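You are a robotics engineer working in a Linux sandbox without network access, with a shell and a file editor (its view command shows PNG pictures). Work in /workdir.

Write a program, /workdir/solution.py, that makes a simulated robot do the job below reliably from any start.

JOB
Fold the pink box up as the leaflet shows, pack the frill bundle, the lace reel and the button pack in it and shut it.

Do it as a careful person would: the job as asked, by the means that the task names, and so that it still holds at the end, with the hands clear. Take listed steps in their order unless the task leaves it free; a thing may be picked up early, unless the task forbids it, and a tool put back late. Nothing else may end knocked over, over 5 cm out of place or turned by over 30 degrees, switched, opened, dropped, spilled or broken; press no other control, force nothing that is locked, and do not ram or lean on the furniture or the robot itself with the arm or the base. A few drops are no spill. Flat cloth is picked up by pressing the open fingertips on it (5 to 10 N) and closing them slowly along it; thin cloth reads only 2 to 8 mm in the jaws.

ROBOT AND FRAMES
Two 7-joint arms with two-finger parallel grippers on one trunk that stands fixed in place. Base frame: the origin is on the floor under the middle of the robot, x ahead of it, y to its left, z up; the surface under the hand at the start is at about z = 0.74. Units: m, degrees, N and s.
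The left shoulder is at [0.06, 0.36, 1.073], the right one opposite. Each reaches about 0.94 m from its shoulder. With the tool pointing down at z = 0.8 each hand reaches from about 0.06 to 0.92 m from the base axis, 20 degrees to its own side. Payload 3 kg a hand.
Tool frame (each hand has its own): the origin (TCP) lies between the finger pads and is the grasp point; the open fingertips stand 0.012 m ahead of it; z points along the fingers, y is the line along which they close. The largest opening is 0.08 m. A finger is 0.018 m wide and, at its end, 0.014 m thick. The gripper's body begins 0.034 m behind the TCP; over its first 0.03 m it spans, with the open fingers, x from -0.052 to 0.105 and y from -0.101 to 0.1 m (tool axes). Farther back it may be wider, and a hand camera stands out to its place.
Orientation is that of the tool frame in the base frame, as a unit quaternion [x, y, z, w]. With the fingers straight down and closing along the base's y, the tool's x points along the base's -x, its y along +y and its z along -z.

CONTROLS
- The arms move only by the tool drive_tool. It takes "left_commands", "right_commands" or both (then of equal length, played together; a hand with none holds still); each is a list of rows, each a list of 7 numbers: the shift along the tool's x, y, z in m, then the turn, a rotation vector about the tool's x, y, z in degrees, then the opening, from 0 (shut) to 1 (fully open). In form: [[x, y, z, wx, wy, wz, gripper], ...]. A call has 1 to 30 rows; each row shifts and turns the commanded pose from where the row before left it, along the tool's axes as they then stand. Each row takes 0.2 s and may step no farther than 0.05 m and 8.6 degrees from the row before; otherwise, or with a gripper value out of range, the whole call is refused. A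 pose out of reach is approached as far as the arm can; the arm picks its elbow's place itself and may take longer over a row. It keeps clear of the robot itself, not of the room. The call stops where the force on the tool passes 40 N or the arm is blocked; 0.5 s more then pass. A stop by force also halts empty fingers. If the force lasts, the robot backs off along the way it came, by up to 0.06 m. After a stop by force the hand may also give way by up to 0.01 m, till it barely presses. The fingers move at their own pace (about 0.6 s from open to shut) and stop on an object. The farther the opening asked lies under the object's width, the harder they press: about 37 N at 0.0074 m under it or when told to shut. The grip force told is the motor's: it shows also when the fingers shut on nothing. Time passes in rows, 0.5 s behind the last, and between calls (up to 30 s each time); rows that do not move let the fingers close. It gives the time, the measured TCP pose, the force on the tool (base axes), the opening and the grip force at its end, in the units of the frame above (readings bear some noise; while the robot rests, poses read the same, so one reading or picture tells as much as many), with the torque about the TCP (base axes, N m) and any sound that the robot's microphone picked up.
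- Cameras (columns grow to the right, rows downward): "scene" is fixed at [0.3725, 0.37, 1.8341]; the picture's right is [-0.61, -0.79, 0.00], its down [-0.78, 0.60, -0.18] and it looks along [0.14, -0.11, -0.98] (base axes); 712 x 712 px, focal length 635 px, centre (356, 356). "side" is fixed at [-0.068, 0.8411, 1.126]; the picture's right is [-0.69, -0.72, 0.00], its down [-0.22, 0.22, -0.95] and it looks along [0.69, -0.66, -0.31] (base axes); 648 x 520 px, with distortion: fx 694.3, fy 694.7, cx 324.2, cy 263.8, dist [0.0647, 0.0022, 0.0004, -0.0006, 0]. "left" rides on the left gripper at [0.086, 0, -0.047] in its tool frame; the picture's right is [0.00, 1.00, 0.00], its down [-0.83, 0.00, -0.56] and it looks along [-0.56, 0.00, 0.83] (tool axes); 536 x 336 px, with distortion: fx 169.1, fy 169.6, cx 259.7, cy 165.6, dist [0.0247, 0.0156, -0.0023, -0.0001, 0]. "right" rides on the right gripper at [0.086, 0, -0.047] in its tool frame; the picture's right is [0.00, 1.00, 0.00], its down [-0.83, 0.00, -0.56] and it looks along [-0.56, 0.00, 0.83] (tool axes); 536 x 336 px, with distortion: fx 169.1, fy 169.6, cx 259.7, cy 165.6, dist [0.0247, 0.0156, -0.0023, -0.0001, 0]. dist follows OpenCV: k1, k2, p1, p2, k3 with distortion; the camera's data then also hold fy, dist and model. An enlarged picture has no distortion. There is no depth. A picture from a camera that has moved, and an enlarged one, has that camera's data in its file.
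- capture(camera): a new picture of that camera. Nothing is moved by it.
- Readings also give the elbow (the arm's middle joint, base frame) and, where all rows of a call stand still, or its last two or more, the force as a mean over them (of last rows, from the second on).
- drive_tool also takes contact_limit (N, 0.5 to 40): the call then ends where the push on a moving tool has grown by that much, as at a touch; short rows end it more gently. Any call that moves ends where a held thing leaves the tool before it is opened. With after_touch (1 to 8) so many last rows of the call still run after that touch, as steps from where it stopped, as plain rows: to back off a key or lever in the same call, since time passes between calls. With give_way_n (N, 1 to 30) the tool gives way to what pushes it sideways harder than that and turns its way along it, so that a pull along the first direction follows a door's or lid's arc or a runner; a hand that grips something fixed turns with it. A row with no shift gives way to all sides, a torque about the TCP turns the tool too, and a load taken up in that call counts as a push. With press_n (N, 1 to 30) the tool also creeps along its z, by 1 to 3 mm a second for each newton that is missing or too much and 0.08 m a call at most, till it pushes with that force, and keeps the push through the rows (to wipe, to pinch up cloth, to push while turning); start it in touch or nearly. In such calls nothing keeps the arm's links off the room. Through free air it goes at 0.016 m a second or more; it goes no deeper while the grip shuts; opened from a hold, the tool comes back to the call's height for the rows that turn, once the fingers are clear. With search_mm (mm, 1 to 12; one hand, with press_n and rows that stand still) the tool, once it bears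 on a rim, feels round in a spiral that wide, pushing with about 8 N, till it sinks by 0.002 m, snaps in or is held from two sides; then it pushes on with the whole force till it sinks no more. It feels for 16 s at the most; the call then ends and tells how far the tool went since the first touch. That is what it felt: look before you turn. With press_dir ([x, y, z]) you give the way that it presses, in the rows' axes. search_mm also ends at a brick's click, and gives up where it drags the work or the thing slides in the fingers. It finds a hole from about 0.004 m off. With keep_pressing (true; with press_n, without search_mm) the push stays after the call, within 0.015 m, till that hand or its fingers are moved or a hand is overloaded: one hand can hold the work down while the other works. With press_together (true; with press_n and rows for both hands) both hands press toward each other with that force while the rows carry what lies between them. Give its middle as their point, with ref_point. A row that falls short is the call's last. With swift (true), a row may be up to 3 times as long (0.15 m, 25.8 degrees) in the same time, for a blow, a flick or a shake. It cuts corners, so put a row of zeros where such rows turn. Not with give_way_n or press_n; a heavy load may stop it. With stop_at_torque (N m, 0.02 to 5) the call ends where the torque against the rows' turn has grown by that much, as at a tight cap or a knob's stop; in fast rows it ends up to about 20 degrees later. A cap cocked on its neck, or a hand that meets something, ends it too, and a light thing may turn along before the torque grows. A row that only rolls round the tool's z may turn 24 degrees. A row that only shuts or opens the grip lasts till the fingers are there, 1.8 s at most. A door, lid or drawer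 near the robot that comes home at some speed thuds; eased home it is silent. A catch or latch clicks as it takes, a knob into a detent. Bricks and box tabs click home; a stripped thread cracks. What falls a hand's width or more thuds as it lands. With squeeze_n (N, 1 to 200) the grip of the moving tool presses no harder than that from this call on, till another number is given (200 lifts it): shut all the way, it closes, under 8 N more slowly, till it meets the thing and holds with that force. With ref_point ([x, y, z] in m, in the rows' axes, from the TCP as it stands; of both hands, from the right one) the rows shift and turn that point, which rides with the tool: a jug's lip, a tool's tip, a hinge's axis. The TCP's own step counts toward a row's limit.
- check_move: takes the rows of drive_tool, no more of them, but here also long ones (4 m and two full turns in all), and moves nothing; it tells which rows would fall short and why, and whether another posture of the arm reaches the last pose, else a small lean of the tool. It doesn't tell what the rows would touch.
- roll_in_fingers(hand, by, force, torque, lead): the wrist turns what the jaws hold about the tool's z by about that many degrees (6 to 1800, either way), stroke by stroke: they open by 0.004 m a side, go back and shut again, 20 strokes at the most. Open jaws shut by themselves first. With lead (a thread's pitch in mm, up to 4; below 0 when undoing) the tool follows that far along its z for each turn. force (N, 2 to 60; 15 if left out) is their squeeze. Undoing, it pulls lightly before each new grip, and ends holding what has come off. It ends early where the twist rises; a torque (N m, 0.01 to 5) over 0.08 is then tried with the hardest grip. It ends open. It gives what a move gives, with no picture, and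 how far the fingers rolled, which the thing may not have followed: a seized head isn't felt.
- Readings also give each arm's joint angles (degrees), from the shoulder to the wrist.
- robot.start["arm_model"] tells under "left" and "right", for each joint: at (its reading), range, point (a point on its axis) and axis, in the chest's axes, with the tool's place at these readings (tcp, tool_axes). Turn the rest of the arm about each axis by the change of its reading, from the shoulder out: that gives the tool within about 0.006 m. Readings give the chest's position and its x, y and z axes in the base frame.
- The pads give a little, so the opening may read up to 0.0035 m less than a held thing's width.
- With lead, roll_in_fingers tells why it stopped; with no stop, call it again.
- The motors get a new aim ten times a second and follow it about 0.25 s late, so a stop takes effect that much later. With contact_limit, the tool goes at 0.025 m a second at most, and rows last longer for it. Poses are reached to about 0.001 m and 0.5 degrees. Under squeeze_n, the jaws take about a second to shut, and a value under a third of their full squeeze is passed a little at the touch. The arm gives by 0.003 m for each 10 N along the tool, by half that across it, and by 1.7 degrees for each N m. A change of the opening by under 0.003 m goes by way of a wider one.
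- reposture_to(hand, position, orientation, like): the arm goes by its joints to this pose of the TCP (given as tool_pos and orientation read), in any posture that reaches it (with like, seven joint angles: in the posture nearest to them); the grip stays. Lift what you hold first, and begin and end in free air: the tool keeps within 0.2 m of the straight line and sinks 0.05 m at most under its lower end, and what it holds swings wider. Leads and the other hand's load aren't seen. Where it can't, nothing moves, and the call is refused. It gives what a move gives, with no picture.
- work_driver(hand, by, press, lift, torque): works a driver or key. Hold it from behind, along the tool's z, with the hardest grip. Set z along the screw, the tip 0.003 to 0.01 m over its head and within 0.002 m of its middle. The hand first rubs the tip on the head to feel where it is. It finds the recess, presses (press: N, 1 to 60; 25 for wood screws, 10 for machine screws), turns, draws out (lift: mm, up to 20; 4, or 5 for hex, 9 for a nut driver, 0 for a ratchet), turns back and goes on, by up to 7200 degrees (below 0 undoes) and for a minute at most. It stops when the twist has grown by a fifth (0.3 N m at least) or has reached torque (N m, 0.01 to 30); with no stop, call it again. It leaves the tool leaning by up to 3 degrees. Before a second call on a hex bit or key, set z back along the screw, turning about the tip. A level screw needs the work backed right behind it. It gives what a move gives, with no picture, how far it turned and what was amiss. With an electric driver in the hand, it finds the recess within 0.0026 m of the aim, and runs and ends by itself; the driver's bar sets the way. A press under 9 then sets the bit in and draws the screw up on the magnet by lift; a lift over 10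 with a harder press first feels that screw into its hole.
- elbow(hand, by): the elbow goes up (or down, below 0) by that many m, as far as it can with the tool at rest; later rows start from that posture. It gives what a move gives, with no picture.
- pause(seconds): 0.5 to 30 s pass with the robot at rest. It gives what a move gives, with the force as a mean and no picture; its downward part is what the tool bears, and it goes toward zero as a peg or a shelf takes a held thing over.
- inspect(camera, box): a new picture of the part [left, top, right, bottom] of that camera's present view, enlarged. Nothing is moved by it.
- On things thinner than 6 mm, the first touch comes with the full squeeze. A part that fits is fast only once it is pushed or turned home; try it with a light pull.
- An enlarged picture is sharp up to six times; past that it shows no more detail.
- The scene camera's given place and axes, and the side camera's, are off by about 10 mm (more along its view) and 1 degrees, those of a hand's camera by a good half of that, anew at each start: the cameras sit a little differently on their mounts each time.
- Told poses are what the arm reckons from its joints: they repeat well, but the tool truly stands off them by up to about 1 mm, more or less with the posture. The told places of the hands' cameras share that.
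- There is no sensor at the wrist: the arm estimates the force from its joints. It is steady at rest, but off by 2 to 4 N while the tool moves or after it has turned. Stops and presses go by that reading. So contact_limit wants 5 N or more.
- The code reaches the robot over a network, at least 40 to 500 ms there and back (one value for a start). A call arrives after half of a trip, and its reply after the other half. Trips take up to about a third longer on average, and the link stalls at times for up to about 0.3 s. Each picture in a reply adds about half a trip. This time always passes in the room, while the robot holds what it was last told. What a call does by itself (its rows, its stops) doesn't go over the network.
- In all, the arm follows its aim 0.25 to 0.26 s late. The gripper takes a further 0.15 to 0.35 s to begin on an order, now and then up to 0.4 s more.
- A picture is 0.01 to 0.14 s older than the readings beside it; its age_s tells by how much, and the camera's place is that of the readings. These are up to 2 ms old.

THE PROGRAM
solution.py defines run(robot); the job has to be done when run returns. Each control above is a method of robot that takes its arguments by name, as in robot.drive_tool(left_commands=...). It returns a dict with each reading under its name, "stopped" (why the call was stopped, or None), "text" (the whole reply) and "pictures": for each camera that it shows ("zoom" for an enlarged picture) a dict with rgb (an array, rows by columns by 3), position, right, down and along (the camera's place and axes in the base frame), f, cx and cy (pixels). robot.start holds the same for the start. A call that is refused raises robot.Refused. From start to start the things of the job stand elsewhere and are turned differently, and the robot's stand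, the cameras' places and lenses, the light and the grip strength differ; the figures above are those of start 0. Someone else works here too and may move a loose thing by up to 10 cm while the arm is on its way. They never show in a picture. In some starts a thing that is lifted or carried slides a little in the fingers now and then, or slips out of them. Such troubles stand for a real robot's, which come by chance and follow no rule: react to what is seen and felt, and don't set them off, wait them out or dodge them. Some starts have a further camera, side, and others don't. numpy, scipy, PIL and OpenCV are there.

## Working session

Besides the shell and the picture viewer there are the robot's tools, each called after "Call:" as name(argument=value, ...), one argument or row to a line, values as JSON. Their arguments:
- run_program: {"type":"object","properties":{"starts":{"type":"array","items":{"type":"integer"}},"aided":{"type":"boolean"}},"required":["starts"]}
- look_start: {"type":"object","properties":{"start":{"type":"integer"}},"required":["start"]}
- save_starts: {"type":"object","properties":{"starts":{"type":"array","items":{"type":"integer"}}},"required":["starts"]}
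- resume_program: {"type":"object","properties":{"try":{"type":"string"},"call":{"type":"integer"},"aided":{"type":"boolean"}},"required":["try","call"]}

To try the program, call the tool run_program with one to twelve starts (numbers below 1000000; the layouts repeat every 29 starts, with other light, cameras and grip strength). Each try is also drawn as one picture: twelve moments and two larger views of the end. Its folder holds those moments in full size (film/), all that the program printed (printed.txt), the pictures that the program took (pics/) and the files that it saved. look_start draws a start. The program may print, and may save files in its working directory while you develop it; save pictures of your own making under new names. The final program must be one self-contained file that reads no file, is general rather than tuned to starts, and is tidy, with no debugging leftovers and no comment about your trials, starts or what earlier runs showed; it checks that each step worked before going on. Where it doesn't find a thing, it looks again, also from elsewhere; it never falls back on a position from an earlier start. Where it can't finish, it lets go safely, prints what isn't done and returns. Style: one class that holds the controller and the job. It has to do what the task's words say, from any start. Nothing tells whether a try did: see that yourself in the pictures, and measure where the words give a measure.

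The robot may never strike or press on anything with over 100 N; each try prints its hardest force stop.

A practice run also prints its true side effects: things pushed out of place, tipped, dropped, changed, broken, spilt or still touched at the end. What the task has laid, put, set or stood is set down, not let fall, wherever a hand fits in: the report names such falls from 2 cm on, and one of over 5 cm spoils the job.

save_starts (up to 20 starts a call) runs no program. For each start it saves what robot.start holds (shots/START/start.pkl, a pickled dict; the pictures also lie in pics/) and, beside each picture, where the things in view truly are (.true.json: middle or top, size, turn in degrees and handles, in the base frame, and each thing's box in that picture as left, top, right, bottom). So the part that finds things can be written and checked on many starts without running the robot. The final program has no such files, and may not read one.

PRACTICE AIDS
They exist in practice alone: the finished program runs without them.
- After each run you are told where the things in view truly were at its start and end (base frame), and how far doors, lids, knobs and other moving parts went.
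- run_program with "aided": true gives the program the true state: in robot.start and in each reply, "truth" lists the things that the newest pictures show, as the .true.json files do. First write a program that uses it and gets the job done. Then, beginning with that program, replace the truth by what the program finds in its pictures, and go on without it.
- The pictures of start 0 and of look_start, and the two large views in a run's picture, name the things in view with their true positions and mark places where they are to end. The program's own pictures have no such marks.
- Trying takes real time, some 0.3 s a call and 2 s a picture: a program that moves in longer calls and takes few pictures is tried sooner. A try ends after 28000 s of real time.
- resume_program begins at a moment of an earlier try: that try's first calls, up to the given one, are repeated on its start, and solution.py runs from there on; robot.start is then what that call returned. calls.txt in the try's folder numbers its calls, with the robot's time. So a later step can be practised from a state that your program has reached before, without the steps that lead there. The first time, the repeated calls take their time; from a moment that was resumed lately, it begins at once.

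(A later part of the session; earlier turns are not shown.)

View /workdir/w/v.png

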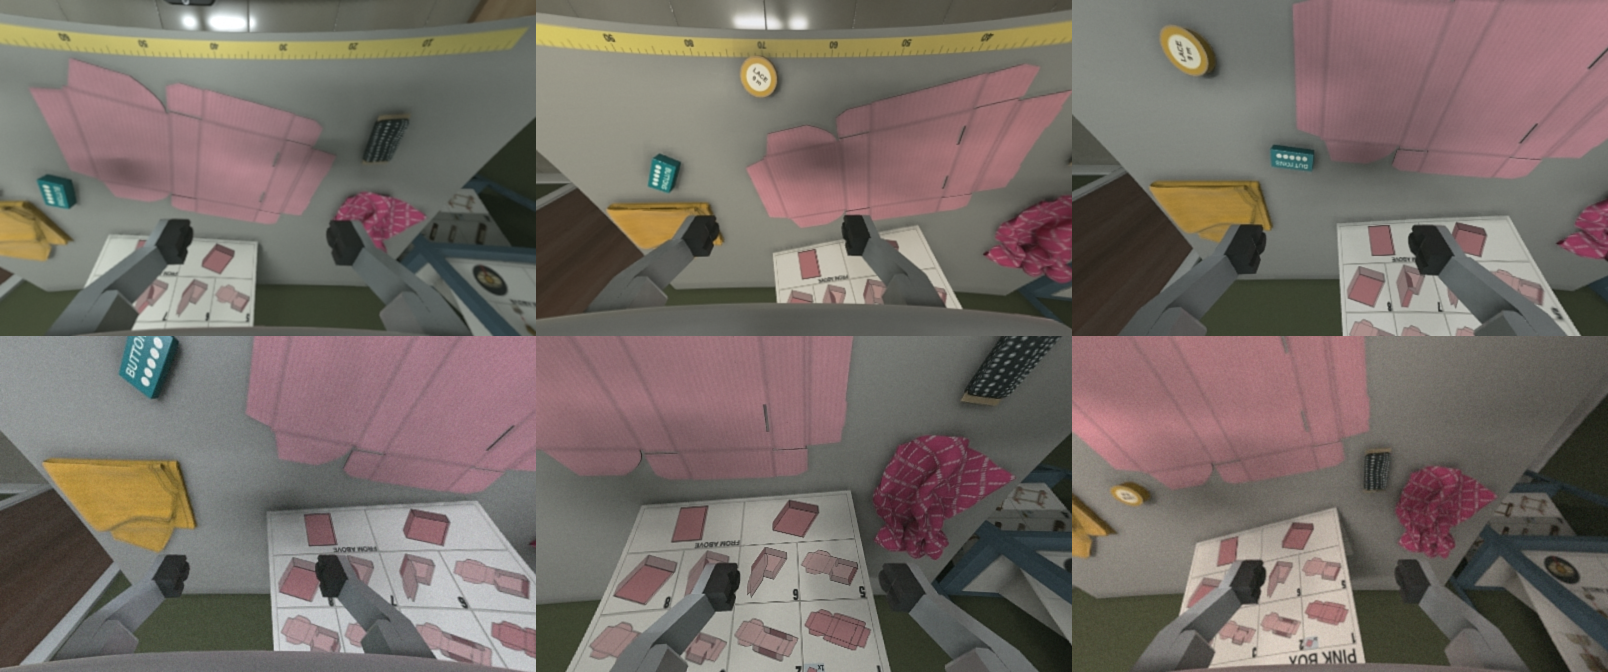

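```bash
cd /workdir && ls && ls w
```

```text
__pycache__
pics
runs
shots
solution.py
start0
w
blank.png
close.py
close2.py
close3.py
e1.py
e10.py
e11.py
e12.py
e13.py
e14.py
e15.py
e16.py
e17.py
e2.py
e3.py
e4.py
e5.py
e6.py
e7.py
e8.py
e9.py
flap.py
front.py
geo.py
leaf.png
lib.py
lib2.py
lid.py
m0.png
m1.png
m2.png
mk.sh
mont.py
rect.npy
rect.png
rect.py
top.py
v.png
v.py
```

```bash
cd /workdir && cat w/lib2.py
```

```text
import numpy as np, pickle
from scipy.spatial.transform import Rotation as Rot
np.set_printoptions(precision=1, suppress=True, linewidth=200)
def sin(a): return np.sin(np.radians(a))
def cos(a): return np.cos(np.radians(a))
def V(*a): return np.array(a,float)
def rot(axis,a): return Rot.from_rotvec(np.array(axis,float)*a,degrees=True).as_matrix()
SH={'right side':'Rs','left side':'Ls','right front ear':'Rfe','left front ear':'Lfe','right back ear':'Rbe','left back ear':'Lbe','front wall':'fw','wall top':'wt','inner wall':'iw','back wall':'bw','lid':'lid','lid flap':'flap','right lid wing':'Rw','left lid wing':'Lw'}
DN=V(0,0,-1); EX=V(1,0,0); EY=V(0,1,0); EZ=V(0,0,1)
class Dev:
    def __init__(s, robot):
        s.r=robot; s.last=robot.start; s.n=0; s.cmd={}; s.g={}; s.T={}; s.fresh=set(); s.cams={}
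        if 'left_tool_pos' not in s.last: s.last=robot.pause(seconds=0.5)
        for h in ('left','right'):
            s.sync(h); s.g[h]=s.last[h+'_finger_gap']*1000
            if s.last[h+'_finger_force']>10: s.g[h]=0
        s.upd(s.last); s.arm={'F':'left','L':'right'}
    def upd(s,r):
        t=r.get('truth'); s.fresh=set()
        for th in (t['things'] if isinstance(t,dict) else t or []):
            s.T[th['name']]=th; s.fresh.add(th['name'])
    def setbox(s,x,y,yaw):
        s.o=V(x,y,0.74); s.yaw=yaw; s.B=rot(EZ,yaw)
    def truebox(s,look=True):
        if look: s.upd(s.r.capture(camera='scene'))
        T=s.T; b=T['pink box']; a=b['yaw']
        for m,n in (('pink box back wall','pink box front wall'),('pink box right side','pink box left side')):
            if m in s.fresh and n in s.fresh:
                v=np.array(T[m]['pivot'])-T[n]['pivot']; a=np.degrees(np.arctan2(v[1],v[0]))-(0 if 'side' in m else 90); break
        s.setbox(b['centre'][0],b['centre'][1],a); print('box at',s.o[:2].round(4).tolist(),round(a%360,1),s.ang())
    def now(s,k): return s.T['pink box '+{v:k for k,v in SH.items()}[k]]['now']
    def sync(s,h):
        s.cmd[h]=(np.array(s.last[h+'_tool_pos']),Rot.from_quat(s.last[h+'_orientation']).as_matrix())
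    def P(s,tip,z=DN,x=EX,g=None):
        z=s.B@z; z=z/np.linalg.norm(z); x=s.B@x; x=x-z*(x@z); x/=np.linalg.norm(x)
        return s.o+(s.B@np.array(tip,float)-12*z)/1000, np.column_stack([x,np.cross(z,x),z]), g
    def tip(s,h):
        h=s.arm.get(h,h); p=np.array(s.last[h+'_tool_pos']);R=Rot.from_quat(s.last[h+'_orientation']).as_matrix()
        return s.B.T@((p-s.o)*1000+12*R[:,2])
    def here(s,a,d=(0,0,0),g=None):
        p,R=s.cmd[s.arm[a]]; return p+s.B@np.array(d,float)/1000,R,g
    def gap(s,a): return s.last[s.arm[a]+'_finger_gap']*1000
    def rows(s,h,wps,step,turn):
        p,R=s.cmd[h]; g=s.g[h]; out=[]
        for q,Q,g2 in wps:
            g=g if g2 is None else g2
            rv=Rot.from_matrix(R.T@Q).as_rotvec(degrees=True)
            n=max(1,int(np.ceil(max(np.linalg.norm(q-p)*1000/step,np.linalg.norm(rv)/turn)-1e-6)))
            out+=[(p+(q-p)*i/n,R@Rot.from_rotvec(rv*i/n,degrees=True).as_matrix(),g) for i in range(1,n+1)]
            p,R=q,Q
        return out
    def go(s,tag='',step=45,turn=8,still=0,F=None,L=None,**kw):
        P={s.arm[a]:s.rows(s.arm[a],w,step,turn) for a,w in (('F',F),('L',L)) if w}
        n=max(len(v) for v in P.values())+still; bad=False
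        for v in P.values(): v+= [v[-1]]*(n-len(v))
        for i in range(0,n,30):
            a={}
            for h,v in P.items():
                p,R=s.cmd[h]; rows=[]
                for q,Q,g in v[i:i+30]:
                    rows.append([float(x) for x in (*(R.T@(q-p)),*Rot.from_matrix(R.T@Q).as_rotvec(degrees=True),min(1,max(0,g/80)))]); p,R=q,Q
                s.cmd[h]=(p,R); s.g[h]=g; a[h+'_commands']=rows
            s.last=s.r.drive_tool(**a,**kw); s.upd(s.last); s.n+=1
            ex=[l for l in s.last['text'].split('\n') if not l.startswith(('t:','left_','right_','chest','left joints','right joints','stop'))]
            if ex: print('   !!',' / '.join(ex)[:300])
            bad=any('short' in l for l in ex) or bool(s.last['stopped'])
            if bad or 'press_n' in kw:
                for h in (('left','right') if s.last['stopped'] else P): s.sync(h)
                if bad: break
        if tag or bad: s.show(tag,list(P))
        return not bad
    def wait(s,t,tag=''):
        s.last=s.r.pause(seconds=t); s.upd(s.last)
        if tag: s.show(tag,[])
    def ang(s):
        o=' '.join(f"{v}={s.T['pink box '+k]['now']:.0f}" for k,v in SH.items() if 'pink box '+k in s.fresh and abs(s.T['pink box '+k]['now'])>0.9)
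        if 'pink box' in s.fresh:
            b=s.T['pink box']; d=s.B.T@(np.array(b['centre'])-s.o)*1000
            o+=f" |{d[0]:.0f},{d[1]:.0f},{d[2]:.0f} y{(b['yaw']-s.yaw+180)%360-180:.0f} t{b['tilt']:.0f}"
        return o
    def show(s,tag,hs=('left','right')):
        r=s.last; o=f"{tag}:"; f=lambda v:','.join('%.0f'%x for x in v).replace('-0,','0,')
        for h in hs:
            e=s.B.T@(np.array(r[h+'_tool_pos'])-s.cmd[h][0])*1000
            o+=f" {h[0]}({f(s.tip(h))})"+(f" e({f(e)})" if np.abs(e).max()>1.6 else '')+f" F({f(s.B.T@np.array(r[h+'_contact_force']))}) g{r[h+'_finger_gap']*1000:.1f}"
        print(o,s.ang(),(r['stopped'] or '')[:75])
    def zoom(s,cam,p=(0,0,40),half=200):
        if cam not in s.cams or cam in ('left','right'): s.cams[cam]=s.r.start.get('pictures',{}).get(cam) or s.r.capture(camera=cam)['pictures'][cam]
        c=s.cams[cam]; q=s.o+s.B@np.array(p,float)/1000-c['position']; z=q@c['along']
        u=q@c['right']/z*c['f']+c['cx']; v=q@c['down']/z*c['f']+c['cy']; d=half/1000/z*c['f']
        H,Wd=c['rgb'].shape[:2]; e=d*H/Wd
        r=s.r.inspect(camera=cam,box=[int(max(0,u-d)),int(max(0,v-e)),int(min(Wd,u+d)),int(min(H,v+e))]); s.upd(r)
        return r['pictures']['zoom']
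CAM={'F':-EY,'L':EY}; END={'F':-1,'L':1}; OTHER={'F':'L','L':'F'}
def corner(th,lean,L,lap):
    """finger's leading corner (out, up) from the hinge for a panel at th, finger leaning out by lean"""
    u=V(cos(th),sin(th)); n=V(sin(th),-cos(th))
    if th+lean<90: return L*u+1.33*n-lap*V(sin(lean),cos(lean))
    return (L-lap)*u+1.33*n
def squeeze(d,top=80,r0=46):
    def P(s,th,r,dz=0): return d.P((s*(110.5+r*cos(th)),25*s,1+dz+r*sin(th)),g=80)
    def both(seq,tag='',**kw): return d.go(tag,F=[P(-1,*q) for q in seq],L=[P(1,*q) for q in seq],**kw)
    d.go(F=[d.P((-165,-25,150))],L=[d.P((200,100,200))])
    both([(0,58,60),(0,58,10)]); both([(0,58)],step=3); both([(0,r0)],step=1.5)
    both([(a,r0-max(0,a-64)/5) for a in range(8,top+1,8)],'arc'); d.wait(4)
    both([(top-15,48),(top-30,54),(top-45,62),(top-45,75,80)],'rel',step=20)
def side_grip(d,a,s,th=90,r=37,y=None,g=None,dz=0,lean=0):
    u=V(s*cos(th),0,sin(th)); y=50*END[a] if y is None else y; z=-u*cos(lean)-END[a]*EY*sin(lean)
    return d.P(V(s*101.5,y,1.33+dz)+r*u,z,CAM[a],g)
def park(d,a,g=None): return d.P((0,260*END[a],200),DN,CAM[a],g)
def grip(d,a,s,th=90,r=37,y=None,lean=0):
    d.go(**{a:[side_grip(d,a,s,90,110,y,44,lean=lean),side_grip(d,a,s,th,70,y,lean=lean)]})
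    d.go(**{a:[side_grip(d,a,s,th,r,y,lean=lean)]},step=15)
    d.go(**{a:[d.here(a,g=0)]})
    if d.gap(a)<1: d.show('MISSED'); raise SystemExit
def let_go(d,a):
    d.go(**{a:[d.here(a,g=30)]}); d.go(**{a:[d.here(a,(0,0,70))]})
def turn_side(d,a,s,t0,t1,r,y=None,tag=''):
    d.go(tag,**{a:[side_grip(d,a,s,t,r,y) for t in np.linspace(t0,t1,int(abs(t1-t0)/7)+2)]})
def fold_ear(d,a,s,top=145,hold=4,sig=85):
    e=END[a]; lean=8
    def P(ph,dz=0,r=40):
        u=V(-s*sin(ph),e*cos(ph)); n=V(s*cos(ph),e*sin(ph))
        c=V(s*(101.5+38*cos(sig)),e*78.3)+r*u+(1.33+14*abs(n[0])+9*abs(n[1]))*n
        return d.P((c[0],c[1],35+dz),DN-e*EY*sin(lean),CAM[a],0)
    d.go(**{a:[P(-12,70),P(-12)]},step=30)
    d.go('swept',**{a:[P(p) for p in np.linspace(0,top,11)]},step=12); d.wait(hold)
    d.go('ear',**{a:[P(p) for p in np.linspace(top-15,65,5)]+[P(65,70)]},step=20)
def sides(d):
    squeeze(d)
    d.go(F=[park(d,'F')]); d.truebox()
    grip(d,'L',1,54,31,0)
    turn_side(d,'L',1,54,90,35,0)
    d.go(L=[d.here('L',g=8)]); d.go(L=[side_grip(d,'L',1,85,39,0)]); d.go('regrip',L=[d.here('L',g=0)])
    turn_side(d,'L',1,85,132,39,0,'over'); d.wait(10); turn_side(d,'L',1,132,85,39,0)
    d.setbox(0.47,0.08,180)
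    d.go('carry',L=[d.here('L',(0,0,3)),side_grip(d,'L',1,85,39,0,dz=3),side_grip(d,'L',1,85,39,0)],step=15,turn=3)
    d.truebox()
    grip(d,'F',-1,54,39,0)
    let_go(d,'L'); d.go(L=[park(d,'L')])
    turn_side(d,'F',-1,54,132,39,0,'over'); d.wait(10); turn_side(d,'F',-1,132,80,39,0)
    let_go(d,'F')
def ears(d):
    for s in (-1,1):
        for a in 'LF':
            h=OTHER[a]
            d.go(**{a:[d.P((s*100,160*END[a],130),DN,CAM[a])]}); d.truebox()
            grip(d,h,s,85,36,lean=15)
            fold_ear(d,a,s)
            let_go(d,h)
    d.go(F=[park(d,'F')],L=[park(d,'L')]); d.truebox()
```

```bash
cd /workdir && for f in front flap lid close close2 close3 e15 e17; do echo "#### $f"; cat w/$f.py; done
```

```text
#### front
def pitched(d,pose,p,pivot):
    Q=d.B@rot(EX,p)@d.B.T; c=d.o+d.B@np.array(pivot,float)/1000
    return c+Q@(pose[0]-c),Q@pose[1],pose[2]
def front(d,look=lambda:0):
    d.truebox()
    d.go(L=[side_grip(d,'L',1,90,110,45,44,lean=12),side_grip(d,'L',1,82,70,45,lean=12)])
    d.go(L=[side_grip(d,'L',1,82,36,45,lean=12)],step=15); d.go(L=[d.here('L',g=0)])
    hold=side_grip(d,'L',1,90,36,45,lean=12); piv=(0,81.5,0); X=-20; G=36
    def A(c,lean,g=G):
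        c=c-(14+g/2)*V(cos(lean),sin(lean))
        return d.P((X,c[0],c[1]),V(0,sin(lean),-cos(lean)),EX,g)
    def lift(th,out=0,dz=0):
        lean=np.interp(th,[0,60,100],[30,25,15]); c=corner(th,lean,109.7,15)
        return A(V(-81.5-c[0]-out,1.33+c[1]+dz),lean)
    d.go(L=[hold]); d.go('pitch',L=[pitched(d,hold,-14,piv)],turn=3)
    d.go(F=[pitched(d,lift(0,20,80),-14,piv),pitched(d,lift(0,20),-14,piv)],step=30)
    d.go('under',F=[pitched(d,lift(0),-14,piv)],step=8); look()
    ks=np.linspace(0,1,9)[1:]
    d.go('level',L=[pitched(d,hold,-14*(1-k),piv) for k in ks],F=[pitched(d,lift(42*k),-14*(1-k),piv) for k in ks])
    d.go('up',F=[lift(t) for t in np.linspace(42,96,10)]); look()
    def roll(psi,r):
        u=lambda a:V(-cos(a),sin(a))
        c=V(-81.5,54.33)+6.8*u(90+(psi-90)/2)+r*u(psi)+1.33*V(-sin(psi),-cos(psi))
        return A(c,np.interp(psi,[100,170],[15,0]))
    d.go('roll',F=[roll(p,r) for p,r in zip(np.linspace(105,175,8),np.linspace(35,27,8))],step=8); look()
    J=lambda g,z:d.P((X,-84+g/2,z),DN,EX,g)
    d.go('over',F=[d.P((X,-72,57),DN,EX,G),d.P((X,-72,46),DN,EX,G)],step=4)
    d.go('down',F=[J(G,40),J(G,25)],step=4)
    def K(g,z,lean=0,cmd=None):
        c=V(-83,z)+g/2*V(cos(lean),sin(lean))
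        return d.P((X,c[0],c[1]),V(0,sin(lean),-cos(lean)),EX,g if cmd is None else cmd)
    d.go('low',F=[K(g,z) for g,z in ((32,22),(28,18),(24,14))],still=3)
    d.go('shut',F=[K(14,14,0,0)],still=4)
    d.go('rock',F=[K(12,14,10,0)],turn=4); d.go('rock',F=[K(10,14,-8,0),K(10,14,0,0)],turn=4)
#### flap
def flap2(d,look):
    piv=(0,-83,0); hold=wall_grip(d)
    def K(th,zc,g=None,r=14):
        cy=-83+np.sqrt(370.7**2-zc**2)
        return d.P((20,cy+r*cos(th),1.33+zc+r*sin(th)),V(0,-cos(th),-sin(th)),EX,g)
    d.go('pitch',F=[pitched(d,hold,10,piv)],turn=3)
    d.go(L=[K(45,130,72,90),K(45,48,72,60)]); look()
    d.go('in',L=[K(45,48)],step=15); look()
    d.go('pinch',L=[K(45,48,0)],still=3); look()
    ks=np.linspace(0,1,7)[1:]
    d.go('level',F=[pitched(d,hold,10*(1-k),piv) for k in ks],L=[K(45+30*k,48*(1-k)) for k in ks]); look()
    d.go('over',L=[K(t,0) for t in (82,89,96,103,108)]); d.wait(6)
    d.go('back',L=[K(t,0) for t in (100,92,84,76,68,62)])
    d.go(L=[K(62,0,20)],still=2); d.go('off',L=[K(62,0,20,70),K(62,100,20,70)])
#### lid
def wall_grip(d,z=14,g=None,dy=0,X=-20): return d.P((X,-78.1+dy,z),DN,EX,g)
def flap(d,look):
    def P(th,r,dz=0,lean=0): return d.P((0,287.7+9*cos(lean)+r*cos(th),1+dz+r*sin(th)-9*sin(lean)),V(0,-sin(lean),-cos(lean)),EY,80)
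    d.go(L=[P(0,51,100),P(0,51,10)]); d.go(L=[P(0,51)],step=3)
    d.go('sq',L=[P(0,41)],F=[wall_grip(d,dy=3)],step=1.5)
    ths=list(range(8,97,8))
    d.go('flap',L=[P(t,np.interp(t,[0,90],[41,40.5])) for t in ths],F=[wall_grip(d,dy=np.interp(t,[40,80],[3,0])) for t in ths]); look()
    d.wait(5)
    d.go('rel',L=[P(80,41),P(62,44),P(45,52),P(40,60),P(40,60,100)],step=20)
def wings(d,look):
    def P(s,th,r,dz=0): return d.P((s*(106.2+r*cos(th)),226,1+dz+r*sin(th)),g=36)
    def both(seq,tag='',**kw): return d.go(tag,F=[P(-1,*q) for q in seq],L=[P(1,*q) for q in seq],**kw)
    both([(0,50,130)]); both([(0,50,10)]); both([(0,50)],step=3); both([(0,39.3)],'sq',step=1.5)
    both([(a,39.3+a/80) for a in range(8,81,8)],'arc'); look(); d.wait(4)
    both([(65,42),(50,47),(35,54),(35,60,110)],'rel',step=20)
    d.go(L=[d.P((100,350,200),DN,EY,0)],F=[d.P((-50,100,150),DN,-EY,80)]); d.truebox()
    if min(d.now('Rw'),d.now('Lw'))<33: return
    d.go(F=[d.P((0,145,70),DN,-EY),d.P((0,145,8),DN,-EY)],step=25); d.go('press',F=[d.P((0,145,-3.5),DN,-EY)],step=1.5)
    for s in (1,-1):
        def Q(th,out=0,dz=0):
            c=corner(th,0,43.6,10); return d.P((s*(97.2+c[0]+14+out),250,1.33+c[1]+dz),DN-EY*sin(8),EY,0)
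        d.go(L=[Q(38,8,90),Q(38,8)],step=30)
        d.go('swept',L=[Q(t) for t in np.linspace(38,150,12)],step=10); d.wait(8)
        d.go('back',L=[Q(t) for t in np.linspace(135,70,5)]+[Q(70,0,80)],step=25)
    look(); d.go(F=[d.here('F',(0,0,120))])
#### close
U=lambda a:V(cos(a),sin(a)); N=lambda a:V(sin(a),-cos(a))
def fold(b,l): return V(81.5,1.33)+53.2*U(b)+153*U(b+l)
def rear(d,c,lean,G,X=20):
    c=c+(14+G/2)*V(cos(lean),-sin(lean))
    return d.P((X,c[0],c[1]),V(0,-sin(lean),-cos(lean)),EX,G)
def on_flap(d,b,l,G,r=20,out=0,dz=0,f=58):
    a=b+l+f
    return rear(d,fold(b,l)+r*U(a)+1.33*N(a)+V(out,dz),np.interp(b+l,[40,105],[25,10]),G)
def hold_front(d):
    d.go(F=[wall_grip(d,120,36,X=-40),wall_grip(d,70,X=-40)]); d.go(F=[wall_grip(d,30,X=-40)],step=20); d.go('hold',F=[d.here('F',g=0)])
def raise_back(d,look):
    d.truebox(); hold_front(d)
    d.go(L=[on_flap(d,0,0,0,20,14,120),on_flap(d,0,0,0,20,14)],step=30); d.go(L=[on_flap(d,0,0,0,20,3)],step=5)
    d.go('raise',L=[on_flap(d,b,min(b/2,16),0) for b in np.linspace(3,90,20)]); look(); d.wait(6)
    d.go('back',L=[on_flap(d,b,l,0) for b,l in ((80,10),(70,5),(60,0),(50,0),(40,0))])
def close(d,look):
    G=68
    d.go(L=[on_flap(d,38,0,G)],still=4)
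    d.go('upright',L=[on_flap(d,b,l,G,10) for b,l in ((50,0),(60,4),(70,8),(80,12),(90,18))],step=15)
    d.go(F=[d.here('F',g=30)]); d.go(F=[d.here('F',(0,0,35)),d.P((-20,-200,130),DN,EX),tuck(d,-150,120)])
    def on_fold(l):
        K=fold(90,l); return rear(d,V(K[0]-9,K[1]+1.5+max(0,9*np.tan(np.radians(32-l)))),0,G)
    d.go('down',L=[on_fold(l) for l in range(24,61,4)],step=12); look()
    def on_lid(s,al,lean):
        c=V(81.5,54.53)+s*U(180-al)+1.33*N(180-al)
        return rear(d,c+14*V(-cos(lean),sin(lean)),lean,G)
    def straddle(al):
        B=V(83.3,42); p=V(81.5,54.53)+1.33*N(180-al); u=U(180-al); q=p-B
        s=-q@u+np.sqrt((q@u)**2-q@q+G*G); v=p+s*u-B
        return on_lid(s,al,np.degrees(np.arctan2(v[1],-v[0])))
    lead=lambda s,lean:rear(d,V(81.5,54.53)+s*U(150)+1.33*N(150),lean,G)
    d.go('slide',L=[lead(148,4)]+[lead(s,np.interp(s,[70,140],[29,6])) for s in range(140,69,-10)]+[straddle(30)],step=10,turn=4); look()
    d.go(F=[tuck(d,-105,104)],step=20)
    d.go('tuck',F=[tuck(d,y,z) for y,z in ((-88,102),(-80,94),(-72,87),(-64,82))],step=5); look()
    seq=((27,-64,75),(24,-64,68),(21,-65,66),(18,-67,66),(16,-68,66),(13.5,-69,66))
    d.go('enter',L=[straddle(a) for a,_,_ in seq],F=[tuck(d,y,z) for _,y,z in seq]); look()
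    d.go(F=[tuck(d,-80,68),tuck(d,-150,120)],step=15)
    d.go('shut',L=[straddle(a) for a in (10,7,4,1,-1.5)]); d.wait(8,'held')
    d.go('off',L=[d.here('L',(0,5,3)),d.here('L',(0,20,100))],step=10); look()
    d.wait(30,'30s')
def tuck(d,y,z,lean=25): return d.P((0,y-9*cos(lean),z-9*sin(lean)),V(0,sin(lean),-cos(lean)),-EY,60)
#### close2
XL=-10
def tuck(d,y,z,lean=35,g=70): return d.P((0,y-9*cos(lean),z-9*sin(lean)),V(0,sin(lean),-cos(lean)),-EY,g)
def press_top(d):
    d.go(F=[tuck(d,-100,140),tuck(d,-66,75)],step=30); d.go('top',F=[tuck(d,-66,60)],step=2)
def rear(d,c,lean,G,X=XL):
    c=c+(14+G/2)*V(cos(lean),-sin(lean))
    return d.P((X,c[0],c[1]),V(0,-sin(lean),-cos(lean)),EX,G)
def raise_back(d,look):
    d.truebox(); press_top(d)
    d.go(L=[on_flap(d,0,0,0,20,70,120),on_flap(d,0,0,0,20,30)],step=30); d.go(L=[on_flap(d,0,0,0,20,3)],step=8)
    d.go('raise',L=[on_flap(d,b,min(b/2,12),0) for b in np.linspace(3,88,20)]); look(); d.wait(6)
    print(d.last['left_joint angles'],d.last['right_joint angles'])
    d.go('back',L=[on_flap(d,b,l,0) for b,l in ((80,10),(70,5),(60,0),(50,0),(40,0))]+[on_flap(d,40,0,0,20,50)])
    d.truebox()
def close(d,look):
    G=68
    def on_back(b,l,s=128,out=0):
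        c=V(81.5,1.33)+53.2*U(b)+s*U(b+l)+(1.33+out)*N(b+l)
        return rear(d,c,np.interp(180-b-l,[30,50,90,135],[20,28,40,58]),np.interp(b,[55,80],[0,G]))
    d.go(L=[on_back(42,0,out=40),on_back(42,0,out=10)],step=25)
    d.go('upright',L=[on_back(b,l) for b,l in ((48,0),(54,1),(60,3),(66,5),(72,8),(78,11),(84,15),(88,20),(90,26),(90,32))],step=15); look()
    d.go('stop',F=[tuck(d,-66,66),tuck(d,-83,55),tuck(d,-83,44)],step=6)
    d.go('down',L=[on_back(90,l) for l in range(36,58,3)],step=12); look()
    d.go(F=[tuck(d,-115,50)],L=[on_back(90,60),on_back(90,63)],step=12)
    def on_lid(s,al,lean):
        c=V(81.5,54.53)+s*U(180-al)+1.33*N(180-al)
        return rear(d,c+14*V(-cos(lean),sin(lean)),lean,G)
    def straddle(al):
        B=V(83.3,42); p=V(81.5,54.53)+1.33*N(180-al); u=U(180-al); q=p-B
        s=-q@u+np.sqrt((q@u)**2-q@q+G*G); v=p+s*u-B
        return on_lid(s,al,np.degrees(np.arctan2(v[1],-v[0])))
    lead=lambda s,lean:rear(d,V(81.5,54.53)+s*U(153)+1.33*N(153),lean,G)
    d.go('slide',L=[lead(s,np.interp(s,[70,128],[26,20])) for s in np.linspace(118,70,6)]+[straddle(27)],step=10,turn=4); look()
    d.go(F=[tuck(d,-115,100),tuck(d,-100,104)],step=20)
    d.go('tuck',F=[tuck(d,y,z) for y,z in ((-88,100),(-80,94),(-72,88),(-64,82))],step=5); look()
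    seq=((24,-64,75),(21,-65,71),(18,-66,69),(16,-67,69),(13.5,-68,69))
    d.go('enter',L=[straddle(a) for a,_,_ in seq],F=[tuck(d,y,z) for _,y,z in seq]); look()
    d.go(F=[tuck(d,-80,71),tuck(d,-150,120)],step=15)
    d.go('shut',L=[straddle(a) for a in (10,7,4,1,-1.5)]); d.wait(8,'held')
    d.go('off',L=[d.here('L',(0,5,3)),d.here('L',(0,20,100))],step=10); look()
    d.wait(30,'30s')
#### close3
def close(d,look):
    G=68
    def jaws(c,lean,g,at):
        c=c+at*V(cos(lean),-sin(lean))
        return d.P((XL,c[0],c[1]),V(0,-sin(lean),-cos(lean)),EX,g)
    def vee(b,l,out=0):
        a=b+l; g=np.interp(a,[50,100],[72,50])
        return jaws(fold(b,l)-28*U(a)+(1.33+out)*N(a),min(58,150-a),g,-g/2)
    d.go(L=[vee(42,0,50),vee(42,0,10)],step=25)
    d.go('upright',L=[vee(b,l) for b,l in ((48,0),(54,1),(60,3),(66,5),(72,8),(78,11),(84,14),(88,17),(90,22))],step=15); look()
    d.go('free',F=[tuck(d,-66,72),tuck(d,-130,100),tuck(d,-230,130)],step=35)
    d.go('down',L=[vee(90,l) for l in np.linspace(26,68,11)],step=12); look()
    lid=lambda s,al=22,dy=0:V(81.5+dy,54.53)+s*U(180-al)+1.33*N(180-al)
    def straddle(al,dy=8):
        B=V(83.3+dy,42); p=lid(0,al,dy); u=U(180-al); q=p-B
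        s=-q@u+np.sqrt((q@u)**2-q@q+G*G); v=p+s*u-B
        return jaws(B,np.degrees(np.arctan2(v[1],-v[0])),G,-G/2)
    d.go('lean',L=[jaws(lid(125),22,50,-25),jaws(lid(111),40,50,-39)],step=10,turn=6)
    d.go('back',L=[jaws(lid(60),40,50,-39)],step=10)
    d.go('swap',L=[jaws(lid(60),22,50,-39),jaws(lid(138),18,50,39)],step=10,turn=4)
    d.go('slide',L=[jaws(lid(74),18,G,G/2+14),straddle(21)],step=10,turn=4); look()
    T=lambda y,z:tuck(d,y+8,z)
    d.go(F=[T(-130,102)],step=20)
    d.go('tuck',F=[T(y,z) for y,z in ((-100,102),(-88,95),(-78,86),(-66,80))],step=5); look()
    seq=((19,-66,76),(17,-67,72),(15,-67,69),(13,-68,69),(11,-69,69))
    d.go('enter',L=[straddle(a) for a,_,_ in seq],F=[T(y,z) for _,y,z in seq]); look()
    d.go('away',F=[T(-85,72),T(-110,110)],step=15)
    d.go('shut',L=[straddle(a) for a in (8,5,2,0)])
    d.go(F=[T(-45,100),T(-45,75)],step=15); d.go('press',F=[T(-45,63)],step=3); d.wait(8,'held')
    d.go('off',L=[d.here('L',(0,5,3)),d.here('L',(0,20,100))],step=10)
    d.go('off',F=[T(-45,80),T(-100,150)],step=15); look()
    d.wait(30,'30s')
#### e15
def run(robot):
    d=Dev(robot); d.setbox(0.47,0.083,179.6); d.g['left']=0; d.g['right']=0; X=-20
    d.zoom('scene',(0,50,30),260); show=d.show; d.show=lambda *a,**k:None
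    def K(g,z,lean=0,cmd=None):
        c=V(-83,z)+g/2*V(cos(lean),sin(lean))
        return d.P((X,c[0],c[1]),V(0,sin(lean),-cos(lean)),EX,g if cmd is None else cmd)
    d.go(F=[K(12,14,10,0)],turn=4); d.go(F=[K(10,14,-8,0)],turn=4);d.go(F=[K(10,14,0,0)],turn=4)
    let_go(d,'L'); d.go(L=[park(d,'L')])
    d.setbox(0.47,0.18,180); d.go(F=[d.here('F',(0,0,2)),wall_grip(d,16),wall_grip(d)],step=15); d.truebox()
    d.show=show; flap2(d,lambda:d.zoom('side',(0,200,50),200)); d.show=lambda *a,**k:None
    d.go(F=[d.here('F',g=30)]); d.go(F=[d.here('F',(0,0,120))]); d.truebox()
    wings(d,lambda:0); d.show=show
    d.go(F=[park(d,'F')],L=[d.P((0,400,200),DN,EX)]); d.truebox()
#### e17
def run(robot):
    d=Dev(robot); d.setbox(0.47,0.174,180); d.cmd['left']=tuck(d,-66,60)[:2]
    d.zoom('scene'); look=lambda:d.zoom('side',(0,30,100),200)
    close(d,look)
```

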